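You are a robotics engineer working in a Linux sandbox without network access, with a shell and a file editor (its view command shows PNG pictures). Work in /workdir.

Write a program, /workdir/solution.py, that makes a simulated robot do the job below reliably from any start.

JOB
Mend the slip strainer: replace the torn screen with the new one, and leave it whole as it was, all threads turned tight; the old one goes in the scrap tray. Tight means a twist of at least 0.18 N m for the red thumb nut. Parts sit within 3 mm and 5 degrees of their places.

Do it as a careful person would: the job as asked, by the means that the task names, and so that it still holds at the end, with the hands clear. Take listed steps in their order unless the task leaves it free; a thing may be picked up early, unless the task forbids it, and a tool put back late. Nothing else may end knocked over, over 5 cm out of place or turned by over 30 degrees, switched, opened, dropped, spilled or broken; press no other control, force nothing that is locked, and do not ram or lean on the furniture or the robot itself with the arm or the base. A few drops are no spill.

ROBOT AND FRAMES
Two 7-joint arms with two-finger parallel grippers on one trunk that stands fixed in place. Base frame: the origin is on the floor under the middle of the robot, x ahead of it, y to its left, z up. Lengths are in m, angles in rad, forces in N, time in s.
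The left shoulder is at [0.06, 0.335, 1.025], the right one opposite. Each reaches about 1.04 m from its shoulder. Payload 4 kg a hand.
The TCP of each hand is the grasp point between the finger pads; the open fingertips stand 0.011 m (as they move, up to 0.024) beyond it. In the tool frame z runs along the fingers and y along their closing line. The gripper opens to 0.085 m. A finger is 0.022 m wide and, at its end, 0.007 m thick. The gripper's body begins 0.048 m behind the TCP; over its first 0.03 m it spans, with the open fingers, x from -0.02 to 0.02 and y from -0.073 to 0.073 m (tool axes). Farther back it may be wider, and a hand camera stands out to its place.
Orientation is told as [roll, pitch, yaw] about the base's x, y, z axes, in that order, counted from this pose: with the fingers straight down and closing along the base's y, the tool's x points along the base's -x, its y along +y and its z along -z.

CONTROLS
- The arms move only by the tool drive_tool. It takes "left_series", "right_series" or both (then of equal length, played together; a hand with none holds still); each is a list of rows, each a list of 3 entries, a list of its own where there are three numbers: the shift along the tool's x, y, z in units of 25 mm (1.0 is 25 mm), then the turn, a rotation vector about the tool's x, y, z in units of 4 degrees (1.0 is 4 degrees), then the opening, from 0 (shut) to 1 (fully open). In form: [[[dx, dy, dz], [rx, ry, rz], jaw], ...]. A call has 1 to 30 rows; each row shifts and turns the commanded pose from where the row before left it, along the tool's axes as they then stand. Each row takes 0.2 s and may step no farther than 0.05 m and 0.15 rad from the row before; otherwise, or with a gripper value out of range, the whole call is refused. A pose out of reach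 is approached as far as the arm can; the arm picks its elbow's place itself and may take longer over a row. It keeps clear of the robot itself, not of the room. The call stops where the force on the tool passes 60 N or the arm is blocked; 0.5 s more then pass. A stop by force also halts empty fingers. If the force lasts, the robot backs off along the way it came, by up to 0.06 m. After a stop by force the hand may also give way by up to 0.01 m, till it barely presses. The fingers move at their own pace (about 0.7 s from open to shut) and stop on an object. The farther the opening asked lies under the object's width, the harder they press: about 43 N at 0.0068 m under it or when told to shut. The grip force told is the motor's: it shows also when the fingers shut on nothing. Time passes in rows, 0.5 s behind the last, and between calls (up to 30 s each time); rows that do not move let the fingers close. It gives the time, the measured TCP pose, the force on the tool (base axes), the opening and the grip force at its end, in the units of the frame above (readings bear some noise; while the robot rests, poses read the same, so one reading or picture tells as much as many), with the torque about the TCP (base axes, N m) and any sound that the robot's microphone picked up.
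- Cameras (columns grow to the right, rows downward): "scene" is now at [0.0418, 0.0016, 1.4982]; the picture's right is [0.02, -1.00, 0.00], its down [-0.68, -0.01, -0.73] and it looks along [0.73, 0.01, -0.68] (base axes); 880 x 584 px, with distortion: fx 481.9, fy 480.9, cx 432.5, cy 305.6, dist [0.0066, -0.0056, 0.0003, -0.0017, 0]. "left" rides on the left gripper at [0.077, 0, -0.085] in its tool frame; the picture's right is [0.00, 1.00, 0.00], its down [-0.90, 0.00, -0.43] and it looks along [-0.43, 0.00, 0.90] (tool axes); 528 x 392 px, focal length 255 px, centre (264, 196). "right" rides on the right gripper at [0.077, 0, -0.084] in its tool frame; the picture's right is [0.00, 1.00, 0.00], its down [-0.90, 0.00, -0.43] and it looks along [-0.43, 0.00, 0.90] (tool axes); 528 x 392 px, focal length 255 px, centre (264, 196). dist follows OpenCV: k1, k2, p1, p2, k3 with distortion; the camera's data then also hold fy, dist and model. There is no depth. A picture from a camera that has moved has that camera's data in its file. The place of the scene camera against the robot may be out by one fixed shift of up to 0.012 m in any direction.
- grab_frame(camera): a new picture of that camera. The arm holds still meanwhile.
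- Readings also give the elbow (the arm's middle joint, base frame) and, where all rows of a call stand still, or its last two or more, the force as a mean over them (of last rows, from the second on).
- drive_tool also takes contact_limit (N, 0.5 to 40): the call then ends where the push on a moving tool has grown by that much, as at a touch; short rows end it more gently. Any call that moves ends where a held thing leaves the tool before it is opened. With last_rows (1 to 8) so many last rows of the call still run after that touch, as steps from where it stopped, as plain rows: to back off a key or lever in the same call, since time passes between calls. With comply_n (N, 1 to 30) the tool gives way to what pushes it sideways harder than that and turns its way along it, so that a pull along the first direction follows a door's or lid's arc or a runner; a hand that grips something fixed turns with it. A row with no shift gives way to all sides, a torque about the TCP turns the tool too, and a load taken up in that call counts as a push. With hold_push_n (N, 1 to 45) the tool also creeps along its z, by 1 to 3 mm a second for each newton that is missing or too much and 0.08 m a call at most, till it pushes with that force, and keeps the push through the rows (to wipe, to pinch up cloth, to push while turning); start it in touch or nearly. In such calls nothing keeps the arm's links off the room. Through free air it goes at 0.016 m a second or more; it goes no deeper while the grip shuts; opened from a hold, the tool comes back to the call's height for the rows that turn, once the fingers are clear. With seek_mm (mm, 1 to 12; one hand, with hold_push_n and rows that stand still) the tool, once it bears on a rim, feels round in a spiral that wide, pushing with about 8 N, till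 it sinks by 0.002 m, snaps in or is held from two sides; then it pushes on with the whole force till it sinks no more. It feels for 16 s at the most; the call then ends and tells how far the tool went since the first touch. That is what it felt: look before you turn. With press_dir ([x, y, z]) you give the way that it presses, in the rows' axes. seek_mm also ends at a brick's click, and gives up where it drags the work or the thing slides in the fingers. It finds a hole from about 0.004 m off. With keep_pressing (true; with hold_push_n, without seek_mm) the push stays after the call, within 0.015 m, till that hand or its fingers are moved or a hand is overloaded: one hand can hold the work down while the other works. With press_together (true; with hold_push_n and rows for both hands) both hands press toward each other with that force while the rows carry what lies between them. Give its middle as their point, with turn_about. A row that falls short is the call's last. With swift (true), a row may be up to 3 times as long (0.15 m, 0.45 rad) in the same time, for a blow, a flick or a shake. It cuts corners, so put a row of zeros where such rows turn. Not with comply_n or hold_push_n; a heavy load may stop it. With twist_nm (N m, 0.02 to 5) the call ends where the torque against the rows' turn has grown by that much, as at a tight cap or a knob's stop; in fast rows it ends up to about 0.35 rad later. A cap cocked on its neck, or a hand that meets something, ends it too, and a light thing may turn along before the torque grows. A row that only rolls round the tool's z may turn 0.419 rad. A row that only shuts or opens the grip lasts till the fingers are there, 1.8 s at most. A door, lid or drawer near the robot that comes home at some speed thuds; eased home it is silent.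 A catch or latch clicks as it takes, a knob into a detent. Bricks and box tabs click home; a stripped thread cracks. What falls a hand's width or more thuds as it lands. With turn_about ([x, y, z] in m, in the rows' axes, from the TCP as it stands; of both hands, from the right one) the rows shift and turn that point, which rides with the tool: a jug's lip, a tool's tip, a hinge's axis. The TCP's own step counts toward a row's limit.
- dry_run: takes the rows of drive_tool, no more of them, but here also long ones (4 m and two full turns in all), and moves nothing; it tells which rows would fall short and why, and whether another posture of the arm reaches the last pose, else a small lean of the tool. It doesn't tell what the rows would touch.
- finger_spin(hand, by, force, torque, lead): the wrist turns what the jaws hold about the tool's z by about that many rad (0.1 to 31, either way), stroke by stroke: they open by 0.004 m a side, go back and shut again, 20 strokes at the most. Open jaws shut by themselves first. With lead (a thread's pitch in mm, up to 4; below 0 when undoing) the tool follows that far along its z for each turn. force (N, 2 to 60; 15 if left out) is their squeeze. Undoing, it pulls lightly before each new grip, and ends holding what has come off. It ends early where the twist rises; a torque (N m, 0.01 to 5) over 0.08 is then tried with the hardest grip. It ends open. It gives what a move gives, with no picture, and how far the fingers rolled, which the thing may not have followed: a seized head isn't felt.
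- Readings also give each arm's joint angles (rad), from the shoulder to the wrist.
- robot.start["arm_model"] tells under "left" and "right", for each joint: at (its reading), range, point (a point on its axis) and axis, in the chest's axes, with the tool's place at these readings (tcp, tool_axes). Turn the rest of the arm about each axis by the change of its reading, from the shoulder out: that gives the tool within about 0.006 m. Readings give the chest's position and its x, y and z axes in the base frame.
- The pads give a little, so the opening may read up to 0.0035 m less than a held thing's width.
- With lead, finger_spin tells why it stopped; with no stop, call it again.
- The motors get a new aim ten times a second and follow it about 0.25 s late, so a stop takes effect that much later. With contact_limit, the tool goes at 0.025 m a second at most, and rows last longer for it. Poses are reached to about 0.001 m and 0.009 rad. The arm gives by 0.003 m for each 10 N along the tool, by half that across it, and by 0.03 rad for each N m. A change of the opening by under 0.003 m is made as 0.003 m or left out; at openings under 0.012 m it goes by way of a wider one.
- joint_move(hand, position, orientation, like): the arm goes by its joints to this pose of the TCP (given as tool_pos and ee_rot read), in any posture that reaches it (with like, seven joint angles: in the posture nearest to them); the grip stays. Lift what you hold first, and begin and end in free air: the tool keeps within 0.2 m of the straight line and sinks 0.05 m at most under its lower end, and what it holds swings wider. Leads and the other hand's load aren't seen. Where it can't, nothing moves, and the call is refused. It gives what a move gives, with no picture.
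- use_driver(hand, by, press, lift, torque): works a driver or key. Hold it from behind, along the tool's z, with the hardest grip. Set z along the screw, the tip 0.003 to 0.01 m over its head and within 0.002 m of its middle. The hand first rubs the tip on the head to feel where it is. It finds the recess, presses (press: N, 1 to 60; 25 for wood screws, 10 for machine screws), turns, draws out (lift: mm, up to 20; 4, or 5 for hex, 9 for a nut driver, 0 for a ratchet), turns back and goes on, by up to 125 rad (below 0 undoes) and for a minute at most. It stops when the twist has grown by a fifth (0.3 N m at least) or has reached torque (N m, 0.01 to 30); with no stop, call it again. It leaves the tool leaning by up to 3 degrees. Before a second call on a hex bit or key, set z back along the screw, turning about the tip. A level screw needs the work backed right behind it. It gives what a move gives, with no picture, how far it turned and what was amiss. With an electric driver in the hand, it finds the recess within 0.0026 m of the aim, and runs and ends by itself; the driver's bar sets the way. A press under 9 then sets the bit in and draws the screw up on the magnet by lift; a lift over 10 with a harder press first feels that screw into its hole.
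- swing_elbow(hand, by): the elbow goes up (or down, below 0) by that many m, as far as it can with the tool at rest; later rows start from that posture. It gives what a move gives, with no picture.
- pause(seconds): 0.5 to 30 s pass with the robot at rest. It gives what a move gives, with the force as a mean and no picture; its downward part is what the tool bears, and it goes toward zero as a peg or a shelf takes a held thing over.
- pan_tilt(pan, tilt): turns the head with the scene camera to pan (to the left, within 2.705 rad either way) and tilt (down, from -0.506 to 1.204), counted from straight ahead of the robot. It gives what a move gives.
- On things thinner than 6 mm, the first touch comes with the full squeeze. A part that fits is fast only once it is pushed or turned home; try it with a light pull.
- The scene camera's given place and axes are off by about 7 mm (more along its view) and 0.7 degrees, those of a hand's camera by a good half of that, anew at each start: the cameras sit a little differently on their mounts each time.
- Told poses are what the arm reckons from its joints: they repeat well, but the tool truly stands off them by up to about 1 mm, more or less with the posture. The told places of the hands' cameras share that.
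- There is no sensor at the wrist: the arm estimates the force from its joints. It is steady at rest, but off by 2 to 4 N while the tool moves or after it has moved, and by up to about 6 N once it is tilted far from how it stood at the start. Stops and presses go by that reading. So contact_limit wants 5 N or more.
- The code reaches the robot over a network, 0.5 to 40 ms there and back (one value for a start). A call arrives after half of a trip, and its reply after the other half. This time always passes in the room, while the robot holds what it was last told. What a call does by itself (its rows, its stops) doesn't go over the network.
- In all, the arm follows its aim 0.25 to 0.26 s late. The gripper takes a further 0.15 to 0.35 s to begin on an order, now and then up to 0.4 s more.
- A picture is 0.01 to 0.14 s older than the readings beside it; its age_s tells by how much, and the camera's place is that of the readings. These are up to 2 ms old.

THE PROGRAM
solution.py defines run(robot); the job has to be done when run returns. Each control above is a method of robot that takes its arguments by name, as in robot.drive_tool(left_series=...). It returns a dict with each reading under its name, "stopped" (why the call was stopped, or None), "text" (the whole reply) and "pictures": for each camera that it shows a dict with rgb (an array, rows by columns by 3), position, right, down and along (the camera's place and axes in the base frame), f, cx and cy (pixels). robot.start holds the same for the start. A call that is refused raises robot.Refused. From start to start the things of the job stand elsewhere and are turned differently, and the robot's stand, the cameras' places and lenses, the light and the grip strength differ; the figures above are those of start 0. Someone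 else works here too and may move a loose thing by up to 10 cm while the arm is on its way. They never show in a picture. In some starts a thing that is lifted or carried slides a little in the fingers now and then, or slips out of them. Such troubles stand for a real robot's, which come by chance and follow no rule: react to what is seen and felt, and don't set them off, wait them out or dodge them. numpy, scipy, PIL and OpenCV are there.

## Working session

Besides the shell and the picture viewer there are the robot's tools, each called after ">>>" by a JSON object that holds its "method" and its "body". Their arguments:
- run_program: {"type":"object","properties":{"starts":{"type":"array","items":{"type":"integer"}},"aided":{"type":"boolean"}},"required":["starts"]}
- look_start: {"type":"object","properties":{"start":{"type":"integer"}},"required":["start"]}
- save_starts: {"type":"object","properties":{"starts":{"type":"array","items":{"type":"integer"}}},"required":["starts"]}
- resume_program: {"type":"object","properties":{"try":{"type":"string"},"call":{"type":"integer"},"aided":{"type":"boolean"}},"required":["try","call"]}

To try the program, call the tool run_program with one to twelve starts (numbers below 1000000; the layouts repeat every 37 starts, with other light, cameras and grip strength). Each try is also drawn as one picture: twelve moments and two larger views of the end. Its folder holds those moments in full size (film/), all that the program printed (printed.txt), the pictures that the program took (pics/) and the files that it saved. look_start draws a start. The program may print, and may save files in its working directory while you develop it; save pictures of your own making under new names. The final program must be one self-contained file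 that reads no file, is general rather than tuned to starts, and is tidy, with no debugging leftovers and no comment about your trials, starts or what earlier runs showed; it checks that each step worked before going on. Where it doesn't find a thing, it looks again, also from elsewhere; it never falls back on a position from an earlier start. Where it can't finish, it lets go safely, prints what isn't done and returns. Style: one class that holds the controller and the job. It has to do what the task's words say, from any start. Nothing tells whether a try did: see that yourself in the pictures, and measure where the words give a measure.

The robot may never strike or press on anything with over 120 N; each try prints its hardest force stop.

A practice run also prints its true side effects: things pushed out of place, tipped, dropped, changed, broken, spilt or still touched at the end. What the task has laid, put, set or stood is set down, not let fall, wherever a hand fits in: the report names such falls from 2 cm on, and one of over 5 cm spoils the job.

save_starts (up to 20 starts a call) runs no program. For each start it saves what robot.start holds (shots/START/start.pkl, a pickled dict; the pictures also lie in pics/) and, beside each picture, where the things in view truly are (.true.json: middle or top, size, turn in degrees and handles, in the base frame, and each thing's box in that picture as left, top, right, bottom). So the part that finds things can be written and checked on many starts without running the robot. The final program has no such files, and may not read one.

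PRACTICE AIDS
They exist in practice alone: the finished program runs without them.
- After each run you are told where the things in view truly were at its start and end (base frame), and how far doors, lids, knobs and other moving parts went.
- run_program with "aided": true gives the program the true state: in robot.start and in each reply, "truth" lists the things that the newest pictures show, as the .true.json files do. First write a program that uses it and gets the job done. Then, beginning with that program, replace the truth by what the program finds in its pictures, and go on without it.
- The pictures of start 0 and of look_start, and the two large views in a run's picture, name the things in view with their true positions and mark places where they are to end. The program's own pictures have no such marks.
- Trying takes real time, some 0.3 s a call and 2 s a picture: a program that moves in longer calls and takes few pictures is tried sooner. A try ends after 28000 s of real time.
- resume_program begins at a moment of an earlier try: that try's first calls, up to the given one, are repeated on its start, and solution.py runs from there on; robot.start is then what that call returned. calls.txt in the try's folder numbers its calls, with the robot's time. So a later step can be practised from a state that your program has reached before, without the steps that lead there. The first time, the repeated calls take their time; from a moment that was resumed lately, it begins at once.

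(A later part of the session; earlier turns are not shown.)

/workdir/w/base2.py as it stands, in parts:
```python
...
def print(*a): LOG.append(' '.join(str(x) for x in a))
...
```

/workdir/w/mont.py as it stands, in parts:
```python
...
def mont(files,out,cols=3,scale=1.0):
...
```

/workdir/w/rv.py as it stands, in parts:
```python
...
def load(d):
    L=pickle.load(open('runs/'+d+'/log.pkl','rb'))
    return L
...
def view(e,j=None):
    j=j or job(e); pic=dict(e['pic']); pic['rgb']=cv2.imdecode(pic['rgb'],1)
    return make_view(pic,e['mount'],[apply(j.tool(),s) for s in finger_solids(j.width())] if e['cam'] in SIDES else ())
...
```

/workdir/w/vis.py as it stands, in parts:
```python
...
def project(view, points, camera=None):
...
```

```bash
cd /workdir && sed -n 800,1200p w/main.py
```

```text
        for _ in range(4):
            before = aim(entry)
            views.append(self.watch_load())
            if destination == 'seat':
                self.track_stand(views)
            elif destination == 'tray':
                self.track(self.tray, views[-1])
            if distance(before, aim(entry)) > 0.02 or turn(before, aim(entry)) > 0.15:
                return False
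            if distance(self.tool(), aim(entry)) < (0.001 if destination == 'seat' else 0.004):
                break
            self.move(shifted(aim(entry), max(self.tool()[2, 3] - aim(entry)[2, 3], 0) * UP), pace=0.01)
            self.lower(aim(entry), strict=False)
        self.move(aim(entry), exact=True)
        self.move(aim(-0.008), pace=0.0015, contact_limit=6)
        self.watch_load()
        for felt_for in (False, True):
            if (self.tool() @ self.hold)[2, 3] < goal[2, 3] + (0.0028 if destination == 'seat' else 0.01):
                return True
            if destination == 'seat' and not felt_for:
                self.drive([self.rest()] * 3, hold_push_n=8, seek_mm=3, press_dir=(-self.tool()[2, :3]).tolist())
                self.watch_load()
        self.move(shifted(self.tool(), entry * UP), pace=0.006)
        self.watch_load()
        return False

    # Planning

    def seat(self, part):
        """Where the part is let go on the stand; a nut then still has its thread to run down."""
        return shifted(self.stand.pose @ part.seat, NUT_LEAD_IN * UP * (part in self.nuts))

    def goals(self, part, destination):
        """The poses in which the part may be set down, each with a cost."""
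        if destination == 'table':
            return self.free_spots(part)
        if part is self.bridge:
            return [(0.0, self.seat(part)), (6.0, self.seat(part) @ frame(yaw=np.pi))]
        middle = self.seat(part) if destination == 'seat' else shifted(self.tray.pose, (TRAY_FLOOR + part.foot) * UP)
        return [(0.0, middle @ frame(yaw=angle)) for angle in np.arange(24) * np.pi / 12]

    def free_spots(self, part):
        """Bare places on the table with room around them, near the part's seat and out of the later steps' way."""
        taken = [(other, other.pose) for other in self.parts if other is not part]
        if part in self.nuts and self.torn in self.mounted and (later := self.plan(self.bridge, 'table')):
            taken.append((self.bridge, later.goal))
        free = self.bare_table().astype(np.uint8)
        for other, pose in taken:
            free[widened(footprint(apply(pose, np.vstack(other.solids))), 0.005) > 0] = 0
        room = cv2.distanceTransform(free, cv2.DIST_L2, 5) * CELL
        places = CELLS[::2, ::2][room[::2, ::2] > 0.015]
        home = self.seat(part)[:3, 3]
        hands = [self.nearer_hand(home)] if part in self.nuts else SIDES
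        reach = np.min([np.linalg.norm(places - shoulder(hand)[:2], axis=1) for hand in hands], axis=0)
        base = 8 * np.linalg.norm(places - home[:2], axis=1) + 25 * np.maximum(reach - 0.64, 0)
        if part is not self.new and self.new not in self.mounted:
            base += 30 * np.maximum(0.15 - np.linalg.norm(places - self.new.pose[:2, 3], axis=1), 0)
        spots = []
        for yaw in np.arange(24) * np.pi / 12:
            edge = apply(frame(yaw=yaw), self.body_points(part))[:, :2]
            gap = room[cell_of(places[:, None] + edge)].min(axis=1)
            cost = base + 80 * np.maximum(0.05 - gap, 0) + 1500 * np.maximum(0.018 - gap, 0)
            for _ in range(min(8, len(places))):
                best = np.argmin(cost)
                spots.append((cost[best], frame([*places[best], TABLE + part.foot], yaw)))
                cost[np.linalg.norm(places - places[best], axis=1) < 0.04] = np.inf
        return sorted(spots, key=lambda spot: spot[0])

    def plan(self, part, destination):
        """The cheapest hand, grasp and goal for taking the part from where it lies to the destination, or None."""
        goals, terrain, points = self.goals(part, destination), self.terrain(part), gripper_points(part.opening)
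        starts = sorted(((self.strain(hand, part.pose @ grasp, part.lift, terrain, points) + 0.5 * (hand != self.hand),
                          hand, grasp) for hand in SIDES for grasp in part.grasps), key=lambda start: start[0])
        best, least = None, HOPELESS
        for cost, hand, grasp in starts:
            for extra, goal in goals:
                if cost + extra < least:
                    total = cost + extra + self.strain(hand, goal @ grasp, part.lift, terrain, points)
                    if total < least:
                        best, least = Record(hand=hand, grasp=grasp, goal=goal, destination=destination), total
        return best

    def nearer_hand(self, place, loyalty=0.0):
        """The hand whose shoulder is nearer to the place; the working hand keeps the job if within loyalty."""
        return min(SIDES, key=lambda hand: np.linalg.norm(place - shoulder(hand)) - loyalty * (hand == self.hand))

    def choose_goal(self, part, destination, hand, grasp):
        terrain, points = self.terrain(part), gripper_points(part.opening)
        return min(((extra + self.strain(hand, goal @ grasp, part.lift, terrain, points)
                     + 0.1 * turn(goal @ grasp, self.tool()), goal) for extra, goal in self.goals(part, destination)),
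                   key=lambda choice: choice[0])

    def strain(self, hand, tool, lift, terrain, points):
        """What speaks against a hand pose: reach, wrist travel, lean and nearness to other things."""
        offset = wrist_offset(hand, tool)
        stretch = max(np.linalg.norm(offset), np.linalg.norm(offset + lift * UP))
        wind = abs(wrap(heading(tool @ FINGERS_DOWN) - middle_yaw(hand, tool[:3, 3])))
        tilt = lean(tool @ FINGERS_DOWN)
        if stretch > FULL_REACH or wind > 2.5 or tilt > 1.15:
            return HOPELESS
        placed = apply(tool, points)
        cells = cell_of(placed)
        close, near = (np.maximum(layer[cells] - placed[:, 2], 0).max() for layer in terrain)
        return (100 * max(stretch - EASY_REACH, 0) + 0.3 * wind ** 2 + 3 * tilt ** 2 + 2 * tilt
                + min(1000 * close, 12 + 100 * close) + min(60 * near, 2))

    @staticmethod
    def body_points(part):
        corners = np.vstack([solid[::max(len(solid) // 16, 1)] for solid in part.solids])
        return np.vstack([corners * [k, k, 1] for k in (1, 0.75, 0.5, 0.25)])

    # The map of the table

    def chart(self, view):
        """Enters what a view shows of bare table, and how high things can be where it shows none."""
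        table = cv2.medianBlur(view.maps['table'], 5) * view.clear
        table = cv2.erode(table, np.ones((3, 3), np.uint8))
        for height in np.arange(0, TALLEST_STRANGER, 0.01):
            free = sample(table, project(view, np.dstack([CELLS, np.full(CELLS.shape[:2], TABLE + height)]))) > 0.5
            self.ceiling[free] = np.minimum(self.ceiling[free], height)

    def bare_table(self):
        """The one connected area that was seen to be table."""
        bare = (self.ceiling == 0).astype(np.uint8)
        for operation in (cv2.MORPH_CLOSE, cv2.MORPH_OPEN):
            bare = cv2.morphologyEx(bare, operation, np.ones((3, 3), np.uint8))
        patches = cv2.connectedComponents(bare, connectivity=4)[1]
        return patches == 1 + np.argmax(np.bincount(patches.ravel(), minlength=2)[1:])

    def terrain(self, without):
        """The height of everything but one part over each cell, with a narrow and with a wide margin."""
        bare = self.bare_table()
        if not bare.any():
            return [np.full(bare.shape, TABLE + 0.16)] * 2
        strange = cv2.erode(footprint(CELLS[bare]), np.ones((5, 5), np.uint8)) & (self.ceiling > 0) & ~bare
        strange = cv2.morphologyEx(strange, cv2.MORPH_OPEN, np.ones((2, 2), np.uint8))
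        heights = TABLE + strange * np.maximum(self.ceiling, LOWEST_STRANGER)
        for part in self.parts:
            if part is not without and part.pose is not None:
                for corners in (apply(part.pose, solid) for solid in part.solids):
                    heights = np.maximum(heights, footprint(corners) * np.float32(corners[:, 2].max()))
        return widened(heights, 0.005), widened(heights, 0.02)

    # Seeing

    def look(self, camera=None):
        camera = camera or self.hand
        picture = self.call('grab_frame', camera=camera)['pictures'][camera]
        fingers = [apply(self.tool(), solid) for solid in finger_solids(self.width())] if camera in SIDES else ()
        return make_view(picture, self.mounts[camera], fingers)

    def calibrate(self, hand, strainer):
        """Views the strainer from several sides and solves for its pose and the hand camera's mount together."""
        self.use(hand)
        views = []
        for wind, height, pitch in ((1.5, 0.22, 0.0), (-0.3, 0.25, 0.35), (-1.2, 0.21, 0.0), (-2.4, 0.22, -0.25)):
            place = self.stand.pose[:3, 3] + height * UP
            self.move(within_reach(hand, hand_pose(place, middle_yaw(hand, place) + SIDES[hand] * wind, pitch), 0.715),
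                      unwind=True)
            views.append(self.look())
        sightings = [found for view in views if (found := self.search([view], strainer, self.stand.pose, (0.14, 0.14)))]
        if not sightings:
            raise RuntimeError(f'the {hand} hand does not see the strainer')
        whole = guess(strainer, max(sightings, key=lambda found: found.merit).pose, [0.02, 0.02, 0, 0, 0, 0.1])
        self.mounts[hand] = fit(views, [whole], (16, 12, 8, 6, 4), MOUNT_SIGMA[hand])
        pieces = [guess(part, whole.pose @ (np.eye(4) if part is self.stand else part.seat), [0.002, 0.002, 0, 0, 0, 0.02])
                  for part in (self.stand, self.torn, self.bridge)]
        self.mounts[hand] = self.mounts[hand] @ fit(views, pieces, (5, 4, 3, 2, 2), MOUNT_SIGMA[hand])
        if not (pieces[0].good and pieces[1].good):
            raise RuntimeError(f'the views of the {hand} hand do not agree')
        self.move_stand(pieces[0].pose)
        return views

    def align(self, overview):
        """Corrects the scene camera so that it sees the strainer where the hands saw it."""
        strainer = assembly(self.stand, self.mounted)
        found = self.search([overview], strainer, self.stand.pose, (0.06, 0.06))
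        if found:
            before = overview.pose
            overview.pose = shifted(before, (self.stand.pose - found.pose)[:3, 3])
            fit([overview], [guess(strainer, self.stand.pose, [0] * 6)], (3, 2, 2), MOUNT_SIGMA['scene'])
            self.mounts['scene'] = np.linalg.inv(before) @ overview.pose

    def search(self, views, part, around, extent):
        """The best fit of the part, standing at the height of that pose within the extent around it, or None."""
        step = np.clip(4 * distance(views[-1].pose, around) / views[-1].focal[0], 0.003, 0.007)
        shifts = np.stack(np.meshgrid(steps(extent[0], step), steps(extent[1], step), [0.0]), -1).reshape(-1, 3)
        yaws = steps(part.symmetry / 2, np.pi / 12 if part in self.nuts else np.pi / 36)[:-1] if part.symmetry else [0]
        poses = scan(views[-1], part, [frame(around[:3, 3], heading(around) + yaw) for yaw in yaws], shifts, step)
        poses = [pose for pose in poses if not self.is_twin(part, pose)]
        return best_fit(views, [guess(part, pose, [0.01, 0.01, 0, 0, 0, 0.15]) for pose in poses], (10, 6, 4, 3, 2, 2))

    def standing(self, part, place, yaw=0.0):
        """The part's pose when it stands upright at that place, on the table or on the tray's floor."""
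        in_tray = part is not self.tray and np.abs(apply(np.linalg.inv(self.tray.pose), [*place, TABLE])).max() < 0.08
        return frame([*place, TABLE + TRAY_FLOOR * in_tray + part.foot], yaw)

    def is_twin(self, part, pose):
        return part in self.nuts and any(distance(nut.pose, pose) < 0.02 for nut in self.nuts if nut is not part)

    def move_stand(self, pose):
        """Takes over a new pose of the stand for it and for what is mounted on it."""
        for part in self.mounted:
            part.pose = pose @ (part.seat if part.pose is None else np.linalg.inv(self.stand.pose) @ part.pose)
        self.stand.pose = pose

    def track_stand(self, views):
        """Refines the stand's pose, and seeks it further off if these views speak against it."""
        found = guess(self.stand, self.stand.pose, [0.002, 0.002, 0, 0, 0, 0.01])
        fit(views, [found], (6, 4, 3, 2, 2))
        if found.agreement < 0.85:
            other = self.search(views[-1:], self.stand, self.stand.pose, (0.13, 0.13))
            if other and other.merit > 1.3 * found.merit:
                found = other
        if found.good:
            self.move_stand(twin_nearest(found.pose, self.stand.pose, np.pi))
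        return found.good

    def track(self, part, view):
        """Finds the part in a view, at or near where it was. Returns whether it is there."""
        if part is self.stand or part in self.mounted:
            seen = self.track_stand([view])
            if part is self.stand:
                return seen
        level = self.standing(part, part.pose[:2, 3], heading(part.pose))
        if distance(part.pose, level) < 0.004 and lean(part.pose) < 0.1:
            rivals = [best_fit([view], [guess(part, level, [0.005, 0.005, 0, 0, 0, 0.1])], (8, 5, 3, 2, 2)),
                      self.search([view], part, level, (0.13, 0.13))]
        else:
            poses = [part.pose]
            if part.seat is not None and distance(part.pose, self.seat(part)) < 0.05:
                poses.append(twin_nearest(self.seat(part), part.pose, 0.0 if part in self.nuts else part.symmetry))
            sigma = [0.003, 0.003, 0.003, 0.03, 0.03, 0.1]
            rivals = [best_fit([view], [guess(part, pose, sigma) for pose in poses], (8, 5, 3, 2, 2))]
        found = max((rival for rival in rivals if rival), key=lambda rival: rival.merit, default=None)
        if found:
            part.pose = twin_nearest(found.pose, part.pose, part.symmetry)
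            if part in self.mounted and distance(part.pose, self.seat(part)) > 0.02:
                self.mounted.remove(part)
        return found is not None

    def look_at(self, part, height=0.24):
        """Takes a hand's view of a part from above and tracks the part in it."""
        place = np.array([*part.pose[:2, 3], TABLE + height])
        self.use(self.nearer_hand(place, 0.08))
        pose = hand_pose(place, azimuth(self.hand, place) + np.pi, 0.4)
        self.travel(within_reach(self.hand, shifted(pose, -0.07 * pose[:3, 0]), 0.715), FULL_OPENING)
        view = self.look()
        self.chart(view)
        return self.track(part, view)

    def find(self, part):
        """Looks for a part from above where it was last, then all over the table."""
        if part.pose is not None:
            if self.look_at(part):
                return
            part.pose = self.standing(part, part.pose[:2, 3], heading(part.pose))
            if self.look_at(part):
                return
        self.park()
        found = self.search([self.look('scene')], part, frame([0.7, 0, TABLE + part.foot]), (0.26, 0.55))
        places = [found.pose[:2, 3]] if found else []
        for x, y in places + [(x, y) for y in (0.3, 0.08, -0.14, -0.36) for x in (0.62, 0.8)]:
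            part.pose = self.standing(part, (x, y))
            if self.look_at(part):
                return
        raise RuntimeError(f'the {part.name} is nowhere to be seen')

    def watch_load(self):
        """Measures how the held part lies in the fingers now, and returns the view."""
        part, tool = self.load, self.tool()
        view = self.look()
        sigma = [0.005, 0.001, 0.005, 0.03, 0.15, 0.3 if part in self.nuts else 0.05]
        expected = tool @ self.hold
        pads = tool @ frame([0, 0, 0.012])
        swings = [pads @ frame(pitch=angle) @ np.linalg.inv(pads) @ expected for angle in steps(0.8, 0.08)]
        slides = np.stack(np.meshgrid(steps(0.015, 0.003), [0.0], steps(0.015, 0.003)), -1).reshape(-1, 3)
        poses = [expected] + scan(view, part, swings, slides @ tool[:3, :3].T, 0.002)
        found = best_fit([view], [guess(part, pose, sigma, tool[:3, :3]) for pose in poses], (14, 10, 7, 5, 3, 2, 2))
        if found:
            self.hold = np.linalg.inv(tool) @ twin_nearest(found.pose, expected, part.symmetry)
        part.pose = tool @ self.hold
        return view

    # Moving

    def call(self, control, **arguments):
        reply = getattr(self.robot, control)(**arguments)
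        self.state.update(reply)
        return reply

    def tool(self):
        roll, pitch, yaw = self.state[f'{self.hand}_ee_rot']
        return hand_pose(self.state[f'{self.hand}_tool_pos'], yaw, pitch, roll)

    def width(self):
        return max(self.state[f'{self.hand}_grip_width'], 0.0)

    def rest(self):
        return [[0, 0, 0], [0, 0, 0], min(self.opening[self.hand] / FULL_OPENING, 1.0)]

    def use(self, hand):
        """Makes this the working hand; the other one waits out of the way."""
        if self.hand not in (None, hand):
            self.park()
        self.hand = hand

    def park(self):
        side = SIDES[self.hand]
        self.travel(hand_pose([0.33, 0.47 * side, 1.1], 1.2 * side))

    def drive(self, rows, **options):
        """Plays the rows and returns why they stopped early, if they did. Notices the loss of a held part."""
        stop = None
        for first in range(0, len(rows), 30):
            stop = self.call('drive_tool', **{f'{self.hand}_series': rows[first:first + 30]}, **options)['stopped']
            if self.load and self.width() < self.load.width[0]:
                part, self.load = self.load, None
                part.pose = self.tool() @ self.hold
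                raise InterruptedError(f'the {part.name} slipped out of the fingers')
            if stop:
                break
        return stop

    def grip(self, opening):
        self.opening[self.hand] = opening
        self.drive([self.rest()] * 5)

    def path(self, start, goal, pace, unwind):
        """Poses along the straight way to the goal. With unwind, the wrist goes round the way its range allows."""
        hand = self.hand
        wound = SIDES[hand] * self.state[f'{hand}_joint angles'][6]
        first = hand_angles(start, middle_yaw(hand, start[:3, 3]) - wound)
        last = hand_angles(goal, middle_yaw(hand, goal[:3, 3]) if unwind else first[0])
        count = int(np.ceil(max(distance(start, goal) / pace, np.linalg.norm(last - first) / min(5 * pace, 0.13), 1)))
        return [within_reach(hand, hand_pose(start[:3, 3] + (goal - start)[:3, 3] * k, *(first + (last - first) * k)))
                for k in np.arange(1, count + 1) / count]

    def move(self, goal, pace=0.025, unwind=False, exact=False, **options):
        """Moves straight to the goal, by pace a row. With options it returns the stop; else it makes sure to arrive."""
        goal = within_reach(self.hand, goal)
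        for attempt in range(4):
            poses = [self.tool()] + self.path(self.tool(), goal, pace, unwind and not attempt)
            shifts = [np.linalg.inv(before) @ after for before, after in zip(poses, poses[1:])]
            rows = [[(shift[:3, 3] / 0.025).tolist(), (Rotation.from_matrix(shift[:3, :3]).as_rotvec() / np.radians(4)).tolist(),
                     self.rest()[2]] for shift in shifts]
            if options:
                return self.drive(rows, **options)
            stop = self.drive(rows + [self.rest()] * 2)
            if stop and 'left the tool' not in stop:
                raise InterruptedError(f'the {self.hand} hand was stopped on its way')
            miss, twist = distance(self.tool(), goal), turn(self.tool(), goal)
            if (miss < 0.0007 and twist < 0.006) or (miss < 0.004 and twist < 0.03 and (attempt or not exact)):
                return None
        raise InterruptedError(f'the {self.hand} hand does not reach its goal')

    def lower(self, goal, strict=True):
        """Goes down to the goal gently. At a touch it stops and, if strict, backs off and gives the attempt up."""
        start = self.tool()
        if distance(start, goal) > 0.002 and self.move(goal, pace=0.005, contact_limit=8):
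            if distance(self.tool(), goal) > 0.003:
                if not strict:
                    return
                self.move(start, pace=0.01)
                raise InterruptedError(f'the {self.hand} hand met something on its way down')
        self.move(goal, exact=True)

    def travel(self, goal, opening=None):
        """Goes up, across and down to the goal, high enough for the hand and its load to clear everything."""
        start = self.tool()
        points = gripper_points(max(opening or 0, self.width()))
        if self.load:
            points = np.vstack([points, apply(self.hold, self.body_points(self.load))])
        heights = self.terrain(self.load)[1]
        level = max(start[2, 3], goal[2, 3])
        for pose in [start] + self.path(start, goal, 0.02, True):
            placed = apply(pose, points)
            level = max(level, pose[2, 3] + (heights[cell_of(placed)] - placed[:, 2]).max() + 0.012)
        if level > start[2, 3] + 0.003:
            self.move(shifted(start, (level - start[2, 3]) * UP), pace=0.015)
        if opening is not None:
            self.opening[self.hand] = opening
        self.move(shifted(goal, (level - goal[2, 3]) * UP), unwind=True)
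        if level > goal[2, 3] + 0.003:
            if self.load:
                self.watch_load()
            self.move(goal, pace=0.015)


def run(robot):
    StrainerRepair(robot).run()
```

```bash
cd /workdir && cat w/hook.py && cat w/ed.py w/rv.py w/sum.py w/mont.py
```

```text
# ---------------------------------------------------------------- development logging
import pickle, time, traceback
_LOG = open('log.txt', 'w'); _PICS = []
np.set_printoptions(suppress=True, precision=4, linewidth=200)
_S = Record(n=0, depth=0, truth=None, job=None, cpu=0.0)


def _log(*a):
    print('  ' * _S.depth + ' '.join(str(x) for x in a), file=_LOG, flush=True)


def _p(pose):
    if pose is None:
        return 'None'
    return '[%.4f %.4f %.4f y%.0f l%.1f]' % (*pose[:3, 3], np.degrees(heading(pose)), np.degrees(lean(pose)))


def _err(part):
    if not _S.truth or part.pose is None:
        return ''
    name = {'first thumb nut': 'red thumb', 'second thumb nut': 'red thumb', 'scrap tray': 'mend scrap'}.get(part.name, part.name)
    off = {'brush bridge': -0.015, 'strainer stand': 0.071, 'scrap tray': 0.004}.get(part.name, 0)
    mine = apply(part.pose, [0, 0, off])
    ts = [t for t in _S.truth if t['name'].startswith(name)]
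    if not ts:
        return 'err ?'
    t = min(ts, key=lambda t: np.linalg.norm(np.array(t.get('centre', t.get('top'))) - mine))
    s = part.symmetry or 1e-9
    return 'ERR %s yaw %.1f tilt %s' % (np.round((mine - t.get('centre', t.get('top'))) * 1000, 1).tolist(),
                                        np.degrees((heading(part.pose) - np.radians(t['yaw']) + s / 2) % s - s / 2), t.get('tilt'))


def _call(self, control, **kw):
    _S.n += 1
    try:
        r = getattr(self.robot, control)(**kw)
    except Exception as e:
        _log('#%d' % _S.n, control, 'REFUSED', e)
        raise
    self.state.update(r)
    if control == 'grab_frame':
        cam = kw['camera']
        t = r.get('truth')
        _S.truth = t['things'] if isinstance(t, dict) else t
        pic = dict(r['pictures'][cam])
        pic['rgb'] = cv2.imencode('.jpg', pic['rgb'], [1, 93])[1]
        _PICS.append(dict(n=_S.n, cam=cam, pic=pic, truth=_S.truth, hand=self.hand, mount=self.mounts[cam].copy(), hold=self.hold,
                          load=self.load and self.load.name, poses={p.name: p.pose for p in self.parts}, after={},
                          state={k: v for k, v in self.state.items() if k.startswith(('left_', 'right_', 'time'))}))
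        _log('#%d look %s (pic %d)' % (_S.n, cam, len(_PICS) - 1))
    else:
        h = self.hand
        rows = kw.get(h + '_series', ())
        opts = {k: v for k, v in kw.items() if not k.endswith('series') and k not in ('hand', 'press_dir')}
        extra = [l for l in r['text'].split('\n') if l.startswith(('heard', 'fingers rolled', 'strokes', 'note', 'went', 'row', 'fell'))]
        _log('#%d %s %s%s %s t %.0f' % (_S.n, control[:6], h[0], len(rows) or '', opts or '', r['time_s']), np.array(r[h + '_tool_pos']),
             np.round(r[h + '_ee_rot'], 2), 'F', np.round(r[h + '_ft_force'], 0), 'w %.4f' % r[h + '_grip_width'],
             'j7 %.2f' % r[h + '_joint angles'][6], r['stopped'] or '', '; '.join(extra))
    return r


StrainerRepair.call = _call


def _wrap(name, after=None, quiet=False):
    inner = getattr(StrainerRepair, name)

    def outer(self, *a, **k):
        if not quiet:
            _log('>', name, *[x.name if hasattr(x, 'name') else x for x in a if isinstance(x, str) or hasattr(x, 'name')])
            _S.depth += 1
        t = time.process_time()
        try:
            r = inner(self, *a, **k)
        except BaseException as e:
            _log('!!', name, type(e).__name__, e)
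            raise
        finally:
            _S.depth -= not quiet
        if after:
            _log('=', name, after(self, r, *a), '(%.1fs)' % (time.process_time() - t))
            if _PICS:
                _PICS[-1]['after'] = {p.name: p.pose for p in self.parts}
        return r
    setattr(StrainerRepair, name, outer)


for _n in ('take_off', 'put_on', 'transfer', 'pick', 'place', 'find', 'inspect', 'withdraw', 'park', 'look_at', 'rescue'):
    if hasattr(StrainerRepair, _n):
        _wrap(_n)
_wrap('survey', lambda s, r: ' | '.join('%s %s %s' % (p.name, _p(p.pose), _err(p)) for p in (s.stand, s.new, s.tray)))
_wrap('close_in', lambda s, r, *a: r)
_wrap('set_down', lambda s, r, *a: r)
_wrap('tighten', lambda s, r, *a: r)
_wrap('run_down', lambda s, r, *a: r)
_wrap('straddle', lambda s, r, p, *a: '%s %s %s' % (r, _p(p.pose), _err(p)))
_wrap('calibrate', lambda s, r, h, *a: '%s %s mount %s' % (_p(s.stand.pose), _err(s.stand), s.mounts[h][:3, 3]))
_wrap('track', lambda s, r, p, *a: '%s %s %s %s' % (p.name, r, _p(p.pose), _err(p)), True)
_wrap('track_stand', lambda s, r, *a: '%s %s %s' % (r, _p(s.stand.pose), _err(s.stand)), True)
_wrap('watch_load', lambda s, r, *a: '%s %s hold %s' % (_p(s.load.pose), _err(s.load), s.hold[:3, 3]), True)
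_wrap('has_arrived', lambda s, r, *a: r, True)
_wrap('plan', lambda s, r, p, d: '%s %s %s' % (p.name, d, r and '%s lean %.2f %s' % (r.hand, lean(r.grasp @ FINGERS_DOWN), _p(r.goal))), True)
_wrap('choose_goal', lambda s, r, p, d, *a: '%s %.1f %s' % (d, r[0], _p(r[1])), True)
_best_fit = best_fit


def best_fit(views, guesses, spans):
    r = _best_fit(views, guesses, spans)
    if guesses:
        b = max(guesses, key=lambda g: g.merit)
        _log('. fit', b.part.name, 'n%d seen %.2f agr %.2f' % (len(guesses), b.seen, b.agreement), '' if r else 'NONE')
    return r


def run(robot):
    job = StrainerRepair(robot)
    try:
        job.run()
    except BaseException:
        _log(traceback.format_exc())
        print(traceback.format_exc()[-600:])
    finally:
        pickle.dump(_PICS, open('log.pkl', 'wb'))
        pickle.dump(dict(ceiling=job.ceiling), open('map.pkl', 'wb'))
        print('calls', _S.n, 'time %.0f' % job.state['time_s'], 'cpu %.0f' % time.process_time())
def edit(*pairs,f='w/main.py'):
    s=open(f).read()
    for a,b in zip(pairs[::2],pairs[1::2]):
        assert s.count(a)==1,(s.count(a),a)
        s=s.replace(a,b)
    open(f,'w').write(s)
def between(a,b,new,f='w/main.py'):
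    s=open(f).read(); assert s.count(a)==1,(s.count(a),a)
    i=s.index(a); j=s.index(b,i+len(a)); open(f,'w').write(s[:i]+new+s[j:])
import sys,pickle,cv2,numpy as np
sys.path.insert(0,'w')
import main as M
from main import *
from mont import mont
np.set_printoptions(suppress=True,precision=4,linewidth=200)
def load(d):
    L=pickle.load(open('runs/'+d+'/log.pkl','rb'))
    return L
def job(e):
    j=StrainerRepair(Record(start=e['state'])); j.hand=e['hand']; j.hold=e['hold']
    for p in j.parts:
        p.pose=e['poses'][p.name]
        if p.name==e['load']: j.load=p
    return j
def view(e,j=None):
    j=j or job(e); pic=dict(e['pic']); pic['rgb']=cv2.imdecode(pic['rgb'],1)
    return make_view(pic,e['mount'],[apply(j.tool(),s) for s in finger_solids(j.width())] if e['cam'] in SIDES else ())
def tpose(e,part):
    name={'first thumb nut':'red thumb','second thumb nut':'red thumb','scrap tray':'mend scrap'}.get(part.name,part.name)
    off={'brush bridge':-0.015,'strainer stand':0.071,'scrap tray':0.004}.get(part.name,0)
    ts=[t for t in e['truth'] or [] if t['name'].startswith(name)]
    if not ts: return None
    t=min(ts,key=lambda t:np.linalg.norm(np.array(t.get('centre',t.get('top')))-part.pose[:3,3]))
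    return frame(np.array(t.get('centre',t.get('top')))-off*UP,np.radians(t['yaw']))
def draw(v,items,s=2,base=None):
    im=cv2.resize(np.ascontiguousarray((v.image if base is None else base)[...,::-1]).astype(np.uint8),None,fx=s,fy=s,interpolation=cv2.INTER_CUBIC)
    for part,pose in items:
        if pose is None: continue
        for line in part.features:
            pts,nr=outline(v,pose,line)
            if not len(pts): continue
            px=project(v,apply(pose,pts)); off,w=find_edges(v,px,nr,line.colour,2); hit=w*(abs(off)<1.3); cl=sample(v.clear,px)
            for p,h,c in zip(px,hit,cl):
                cv2.circle(im,(int((p[0]+.5)*s),int((p[1]+.5)*s)),1,(0,255,255) if h>.5 else (255,0,255) if c>.5 else (255,0,0),-1)
    return im
import sys,re,glob,numpy as np,collections
pat=sys.argv[1]; lim=float(sys.argv[2]) if len(sys.argv)>2 else 3.5
st=collections.defaultdict(list)
for f in sorted(glob.glob('runs/%s/log.txt'%pat)):
    pic=None; fits=[]; out=[]; ctx=''
    for l in open(f):
        s=l.strip()
        m=re.search(r'\(pic (\d+)\)',s)
        if m: pic=m[1]; fits=[]
        if s.startswith(('> pick','> place','> straddle','> survey','> inspect')): ctx=s[2:]
        m=re.match(r'\. fit (.*) n(\d+) seen (\S+) agr (\S+)',s)
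        if m: fits.append((m[1],float(m[3]),float(m[4])))
        if s.startswith('!!'): out.append('pic %s %s'%(pic,s[:110]))
        if 'heard' in s and 'heard: nothing' not in s: out.append('pic %s %s ... %s'%(pic,s[:30],s[s.index('heard'):][:60]))
        if 'seek' in s: out.append('pic %s %s SEEK'%(pic,ctx))
        m=re.match(r'= (track_stand|track|watch_load|straddle) (.*?)(ERR (\[.*?\]) yaw (\S+) tilt (\S+)|err \?| \(\d)',s)
        if m:
            e=np.array(eval(m[4])) if m[4] else np.zeros(3)
            key=(m[1],ctx.split()[1].replace('first','nut').replace('second','nut') if len(ctx.split())>1 and m[1]!='track_stand' else '')
            best=max(fits,key=lambda f:f[1]*f[2]**2) if fits and m[1]!='track_stand' else ('',1,1)
            st[key].append((*e,best[1],best[2]))
            if np.linalg.norm(e)>lim or 'False' in m[2] or best[2]<0.72: out.append('pic %s %s: %s %s %s seen %.2f agr %.2f'%(pic,ctx,m[1],'False' if 'False' in m[2] else '',m[4],*best[1:]))
    print(f[5:-8]); 
    for o in out[:int(sys.argv[3]) if len(sys.argv)>3 else 12]: print('   ',o)
for k,v in sorted(st.items()):
    v=np.array(v); print(k,len(v),'med|e|',np.median(abs(v[:,:3]),0),'p95',np.round(np.percentile(abs(v[:,:3]),95,axis=0),1),'seen p5/50',np.round(np.percentile(v[:,3],[5,50]),2),'agr',np.round(np.percentile(v[:,4],[5,50]),2))
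import sys,cv2,numpy as np
def mont(files,out,cols=3,scale=1.0):
    ims=[cv2.imread(f) if isinstance(f,str) else f for f in files]
    ims=[cv2.resize(i,None,fx=scale,fy=scale,interpolation=cv2.INTER_AREA if scale<1 else cv2.INTER_CUBIC) for i in ims]
    h=max(i.shape[0] for i in ims);w=max(i.shape[1] for i in ims)
    rows=(len(ims)+cols-1)//cols
    M=np.zeros((rows*h,cols*w,3),np.uint8)
    for k,i in enumerate(ims):
        M[k//cols*h:k//cols*h+i.shape[0],k%cols*w:k%cols*w+i.shape[1]]=i
    cv2.imwrite(out,M)
if __name__=='__main__':
    mont(sys.argv[4:],sys.argv[1],int(sys.argv[2]),float(sys.argv[3]))
```

>>> {"method": "run_program", "body": {"starts": [30], "aided": true}}

```text
start 30: the program crashed; ended at 292 s after 166 calls; force stops 0; side effects: none; picture: runs/010_start30/film.png
truly, at the start (base frame, m): strainer stand middle [0.677, 0.023, 0.811], turned -93.0 degrees; new screen middle [0.846, 0.061, 0.76], turned -60.0 degrees; brush bridge middle [0.677, 0.023, 0.853], turned -93.0 degrees; red thumb nut middle [0.681, 0.108, 0.876], turned -93.0 degrees; red thumb nut middle [0.673, -0.062, 0.876], turned -93.0 degrees; torn screen middle [0.677, 0.023, 0.827], turned -93.0 degrees; mend scrap top [0.755, -0.223, 0.744], turned 131.0 degrees; square rod middle [0.705, 0.224, 0.781], turned -90.0 degrees; square rod middle [0.705, 0.26, 0.781], turned -90.0 degrees; square rod middle [0.705, 0.296, 0.781], turned -90.0 degrees
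truly, at the end (base frame, m): strainer stand middle [0.677, 0.023, 0.811], turned -93.0 degrees; new screen middle [0.846, 0.061, 0.76], turned -60.0 degrees; brush bridge middle [0.677, 0.023, 0.853], turned -93.0 degrees; red thumb nut middle [0.681, 0.108, 0.876], turned -93.0 degrees; red thumb nut middle [0.673, -0.062, 0.876], turned -93.0 degrees; torn screen middle [0.677, 0.023, 0.827], turned -93.0 degrees; mend scrap top [0.755, -0.223, 0.744], turned 131.0 degrees
Traceback (most recent call last):
  File "solution.py", line 1348, in run
    j.park()
    ~~~~~~^^
  File "solution.py", line 1266, in outer
    r = inner(self, *a, **k)
  File "solution.py", line 1109, in park
    self.travel(hand_pose([0.33, 0.47 * side, 1.1], 1.2 * side))
    ~~~~~~~~~~~^^^^^^^^^^^^^^^^^^^^^^^^^^^^^^^^^^^^^^^^^^^^^^^^^
  File "solution.py", line 1182, in travel
    self.move(shifted(goal, (level - goal[2, 3]) * UP), unwind=True)
    ~~~~~~~~~^^^^^^^^^^^^^^^^^^^^^^^^^^^^^^^^^^^^^^^^^^^^^^^^^^^^^^^
  File "solution.py", line 1154, in move
    raise InterruptedError(f'the {self.hand} hand does not reach its goal')
InterruptedError: the right hand does not reach its goal
```

```bash
cd /workdir && ls runs | tail -20 && ls runs/009_start1003 && cat runs/009_start1003/printed.txt | head -20; cat runs/*_start30/exp.txt
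```

```text
007_start74
008_start0
008_start1
008_start148
008_start26
008_start3
008_start74
009_start1001
009_start1003
009_start1004
009_start1005
009_start1006
009_start1007
009_start1008
009_start1009
009_start1010
009_start1011
009_start1012
009_start1013
010_start30
calls.txt
film
film.png
log.pkl
log.txt
map.pkl
pics
printed.txt
solution.py
Trying again: the second thumb nut slipped out of the fingers.
The strainer is mended and the torn screen lies in the scrap tray.
calls 432 time 1509 cpu 78
l 0.0 | 3s/1 q [0.2, 2.3, 0.1, -1.1, -0.2] el 1.29 | 2s/1 q [-0.1, 0.3, 0.1, 2.0, -0.0] el 1.11
l 0.4 | 4s/1 q [0.6, 2.2, -0.4, -0.7, -0.5] el 1.26 | 2s/1 q [0.1, 0.3, -0.3, 2.0, -0.3] el 1.11
l 0.8 | 5s/1 q [-0.0, 1.9, 1.7, 1.0, -2.8] el 1.28 | 2s/1 q [-0.9, 0.6, 0.4, 1.8, -0.9] el 1.13
l 1.2 | 3s/1 q [-0.2, 1.5, 1.3, 1.3, -2.5] el 1.24 | 2s/1 q [-0.9, 0.9, 0.3, 1.4, -1.2] el 1.17
l 1.6 | 3s/1 q [-0.1, 1.0, 1.0, 1.6, -2.4] el 1.17 | 2s/1 q [-0.8, 1.2, 0.2, 1.1, -1.6] el 1.21
l 2.0 | 3s/1 q [-0.0, 0.3, 0.8, 2.0, -2.2] el 1.06 | 2s/1 q [-0.8, 1.5, 0.2, 0.7, -1.9] el 1.26
l -0.4 | 3s/1 q [-1.3, 2.2, 2.6, 0.7, -1.2] el 1.04 | 2s/1 q [-0.7, 0.3, 0.8, 2.0, 0.2] el 1.10
l -0.8 | 3s/1 q [-1.2, 1.9, 0.9, 0.2, 0.7] el 1.10 | 2s/1 q [-0.6, 0.6, 0.8, 1.8, 0.4] el 1.15
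l -1.2 | 3s/1 q [-1.4, 1.5, 0.6, 0.8, 1.3] el 1.03 | 2s/1 q [-0.6, 0.9, 1.0, 1.7, 0.6] el 1.19
l -1.6 | 3s/1 q [-1.4, 1.0, 0.4, 1.4, 1.6] el 1.03 | 2s/1 q [-0.7, 1.2, 1.1, 1.4, 0.8] el 1.23
l -2.0 | 3s/1 q [-1.3, 0.3, 0.4, 2.0, 2.0] el 1.01 | 2s/1 q [-0.7, 1.5, 1.3, 1.2, 0.9] el 1.26
r 0.0 | FAIL 6s/4 q [-1.0, 2.5, -0.5, -1.3, 0.9] el 1.22 | 2s/1 q [-1.1, 1.0, -2.4, -1.8, 2.6] el 1.15
r 0.4 | 3s/1 q [-0.6, 2.5, -0.8, -1.6, 0.2] el 1.24 | 2s/1 q [-1.1, 1.1, -2.5, -1.7, 2.3] el 1.15
r 0.8 | 3s/1 q [-0.4, 2.2, -1.4, -1.3, 0.2] el 1.28 | 2s/1 q [-1.1, 1.2, -2.6, -1.5, 2.0] el 1.17
r 1.2 | 3s/1 q [-0.4, 1.8, -1.8, -1.4, 0.3] el 1.26 | 2s/1 q [-1.1, 1.4, -2.7, -1.2, 1.7] el 1.20
r 1.6 BACKFAIL | FAIL 3s/4 q [-0.1, 1.5, -3.1, -1.1, -3.0] el 1.35 BACKFAIL | FAIL 3s/4 q [-0.1, 1.5, -3.1, -1.1, -3.0] el 1.35
r 2.0 BACKFAIL | FAIL 3s/4 q [-0.1, 1.5, -3.1, -1.1, -3.1] el 1.35 BACKFAIL | FAIL 3s/4 q [-0.2, 1.5, -3.1, -1.1, -3.0] el 1.35
r -0.4 | 3s/1 q [-0.6, 2.5, -2.7, 0.9, -2.5] el 1.25 | 2s/1 q [-0.3, 1.1, -2.8, -1.6, -3.0] el 1.24
r -0.8 | 3s/1 q [-1.1, 2.2, -2.5, 0.0, -2.2] el 1.14 | 12s/2 q [-1.3, 1.2, -1.9, -2.0, 3.1] el 1.12
r -1.2 BACKFAIL | FAIL 3s/4 q [-2.0, 1.7, -1.6, -2.0, 3.1] el 1.01 BACKFAIL | FAIL 3s/4 q [-2.0, 1.7, -1.6, -2.1, 3.1] el 1.03
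r -1.6 BACKFAIL | FAIL 3s/4 q [-2.0, 1.7, -1.6, -2.0, 3.1] el 1.02 BACKFAIL | FAIL 3s/4 q [-2.0, 1.7, -1.6, -2.0, 3.1] el 1.03
r -2.0 BACKFAIL | FAIL 3s/4 q [-2.0, 1.8, -1.6, -2.1, 3.1] el 1.02 BACKFAIL | FAIL 3s/4 q [-2.0, 1.8, -1.6, -2.1, 3.1] el 1.03
```

```bash
cd /workdir && cat > w/t12.py <<'E'
from rv import *
L=load('007_start148')
for k,e in enumerate(L):
    for t in e['truth'] or []:
        if t['name'].startswith('brush') and t.get('tilt'): print(k,e['cam'],t); break
L=load('009_start1010')
for k in (15,16,17):
    for t in L[k]['truth']:
        if t['name'].startswith('red'): print(k,t)
E
python3 w/t12.py | cut -c1-420 | head -20
```

```text
43 left {'name': 'brush bridge', 'centre': [0.663, 0.239, 0.793], 'size': [0.2, 0.088, 0.082], 'yaw': 7.0, 'tilt': 48, 'foot_top_z': [0.69, 0.896]}
44 left {'name': 'brush bridge', 'centre': [0.663, 0.239, 0.793], 'size': [0.2, 0.088, 0.082], 'yaw': 7.0, 'tilt': 48, 'foot_top_z': [0.69, 0.896]}
45 right {'name': 'brush bridge', 'centre': [0.663, 0.239, 0.793], 'size': [0.2, 0.088, 0.082], 'yaw': 7.0, 'tilt': 48, 'foot_top_z': [0.69, 0.896]}
46 scene {'name': 'brush bridge', 'centre': [0.663, 0.239, 0.793], 'size': [0.2, 0.088, 0.082], 'yaw': 7.0, 'tilt': 48, 'foot_top_z': [0.69, 0.896]}
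15 {'name': 'red thumb nut', 'centre': [0.653, 0.175, 0.876], 'size': [0.028, 0.028, 0.016], 'yaw': -100.0, 'tilt': 0, 'foot_top_z': [0.868, 0.884]}
15 {'name': 'red thumb nut', 'centre': [0.599, -0.101, 0.748], 'size': [0.028, 0.028, 0.016], 'yaw': -55.0, 'tilt': 180, 'foot_top_z': [0.74, 0.756]}
16 {'name': 'red thumb nut', 'centre': [0.653, 0.175, 0.876], 'size': [0.028, 0.028, 0.016], 'yaw': -100.0, 'tilt': 0, 'foot_top_z': [0.868, 0.884]}
16 {'name': 'red thumb nut', 'centre': [0.599, -0.101, 0.748], 'size': [0.028, 0.028, 0.016], 'yaw': -55.0, 'tilt': 180, 'foot_top_z': [0.74, 0.756]}
17 {'name': 'red thumb nut', 'centre': [0.653, 0.175, 0.876], 'size': [0.028, 0.028, 0.016], 'yaw': -100.0, 'tilt': 0, 'foot_top_z': [0.868, 0.884]}
17 {'name': 'red thumb nut', 'centre': [0.599, -0.101, 0.748], 'size': [0.028, 0.028, 0.016], 'yaw': -55.0, 'tilt': 180, 'foot_top_z': [0.74, 0.756]}
```

```bash
cd /workdir && cat > w/t12.py <<'E'
from rv import *
L=load('009_start1010'); ims=[]
for k in (15,16,17):
    e=L[k]; v=view(e)
    t=[t for t in e['truth'] if t['name'].startswith('red') and t['tilt']][0]
    c=project(v,np.array([t['centre']]))[0].astype(int); r=45
    crop=lambda a: cv2.resize(cv2.getRectSubPix(a,(2*r,2*r),tuple(c.astype(float))),(270,270),interpolation=cv2.INTER_CUBIC)
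    ims.append(crop(v.image[...,::-1].astype(np.uint8).copy()))
    for m in ('red','wood','yellow','grey'): ims.append(crop(cv2.cvtColor((v.maps[m]*255).astype(np.uint8),cv2.COLOR_GRAY2BGR)))
L=load('007_start148')
e=L[44]; v=view(e); t=[t for t in e['truth'] if t['name'].startswith('brush')][0]
c=project(v,np.array([t['centre']]))[0].astype(int); r=110
ims.append(crop(v.image[...,::-1].astype(np.uint8).copy()))
for m in ('black','wood','yellow','grey'): ims.append(crop(cv2.cvtColor((v.maps[m]*255).astype(np.uint8),cv2.COLOR_GRAY2BGR)))
mont(ims,'w/a.png',5)
E
python3 w/t12.py
```

```text
Traceback (most recent call last):
  File "/workdir/w/t12.py", line 11, in <module>
    e=L[44]; v=view(e); t=[t for t in e['truth'] if t['name'].startswith('brush')][0]
               ~~~~^^^
  File "/workdir/w/rv.py", line 17, in view
    j=j or job(e); pic=dict(e['pic']); pic['rgb']=cv2.imdecode(pic['rgb'],1)
           ~~~^^^
  File "/workdir/w/rv.py", line 11, in job
    j=StrainerRepair(Record(start=e['state'])); j.hand=e['hand']; j.hold=e['hold']
                                                       ~^^^^^^^^
KeyError: 'hand'
```

View /workdir/w/a.png

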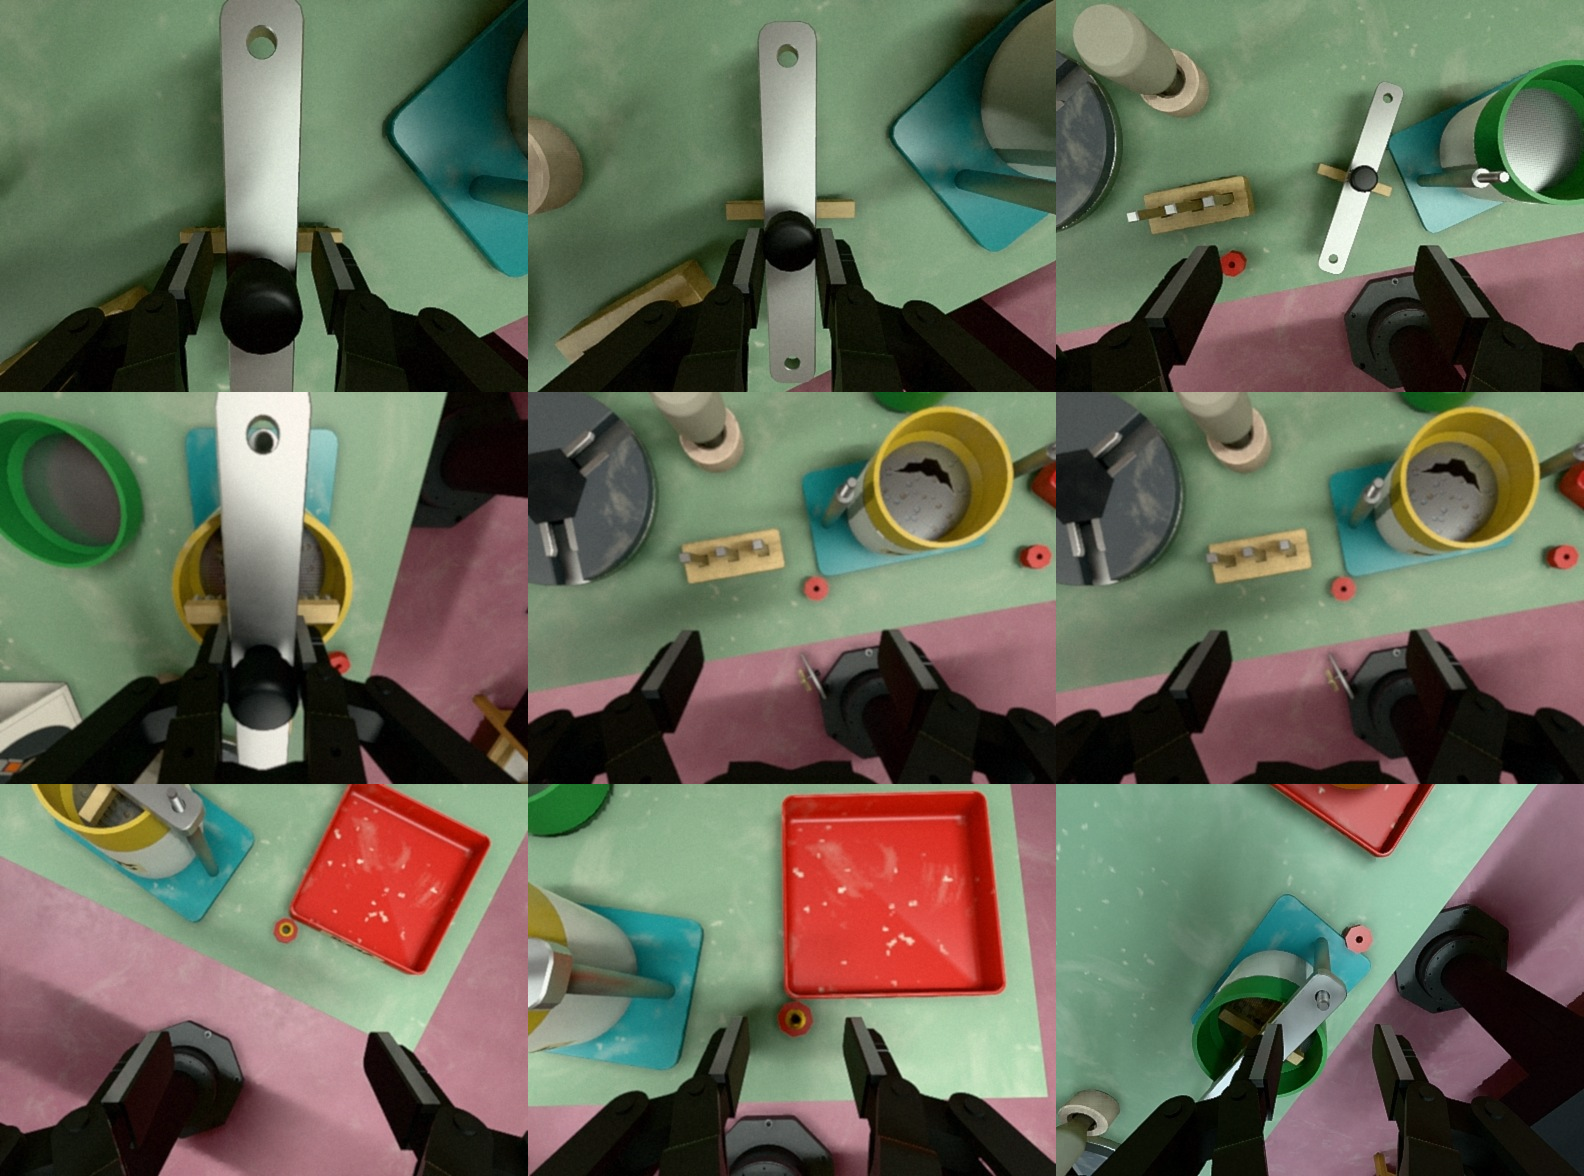

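```bash
cd /workdir && sed -i "s/^e=L\[44\]; v=view(e);/e=L[44]; e.update(hand='left',hold=None,load=None,poses={p:None for p in ('strainer stand','scrap tray','brush bridge','torn screen','new screen','first thumb nut','second thumb nut')}); v=view(e);/" w/t12.py && python3 w/t12.py
```

```text
Traceback (most recent call last):
  File "/workdir/w/t12.py", line 11, in <module>
    e=L[44]; e.update(hand='left',hold=None,load=None,poses={p:None for p in ('strainer stand','scrap tray','brush bridge','torn screen','new screen','first thumb nut','second thumb nut')}); v=view(e); t=[t for t in e['truth'] if t['name'].startswith('brush')][0]
                                                                                                                                                                                                 ~~~~^^^
  File "/workdir/w/rv.py", line 18, in view
    return make_view(pic,e['mount'],[apply(j.tool(),s) for s in finger_solids(j.width())] if e['cam'] in SIDES else ())
                         ~^^^^^^^^^
KeyError: 'mount'
```

```bash
cd /workdir && sed -i "s/e.update(hand='left',/e.update(mount=np.eye(4),hand='left',/" w/t12.py && python3 w/t12.py && echo ok
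```

```text
Traceback (most recent call last):
  File "/workdir/w/t12.py", line 11, in <module>
    e=L[44]; e.update(mount=np.eye(4),hand='left',hold=None,load=None,poses={p:None for p in ('strainer stand','scrap tray','brush bridge','torn screen','new screen','first thumb nut','second thumb nut')}); v=view(e); t=[t for t in e['truth'] if t['name'].startswith('brush')][0]
                                                                                                                                                                                                                 ~~~~^^^
  File "/workdir/w/rv.py", line 18, in view
    return make_view(pic,e['mount'],[apply(j.tool(),s) for s in finger_solids(j.width())] if e['cam'] in SIDES else ())
                                                                              ~~~~~~~^^
  File "/workdir/w/main.py", line 1096, in width
    return max(self.state[f'{self.hand}_grip_width'], 0.0)
               ~~~~~~~~~~^^^^^^^^^^^^^^^^^^^^^^^^^^^
KeyError: 'left_grip_width'
```

```bash
cd /workdir && sed -i "s/; v=view(e); t=\[t for t in e\['truth'\] if t\['name'\].startswith('brush')/; pic=dict(e['pic']); pic['rgb']=cv2.imdecode(pic['rgb'],1) if pic['rgb'].ndim<3 else pic['rgb']; v=make_view(pic,np.eye(4)); t=[t for t in e['truth'] if t['name'].startswith('brush')/" w/t12.py && python3 w/t12.py && echo ok
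```

```text
ok
```

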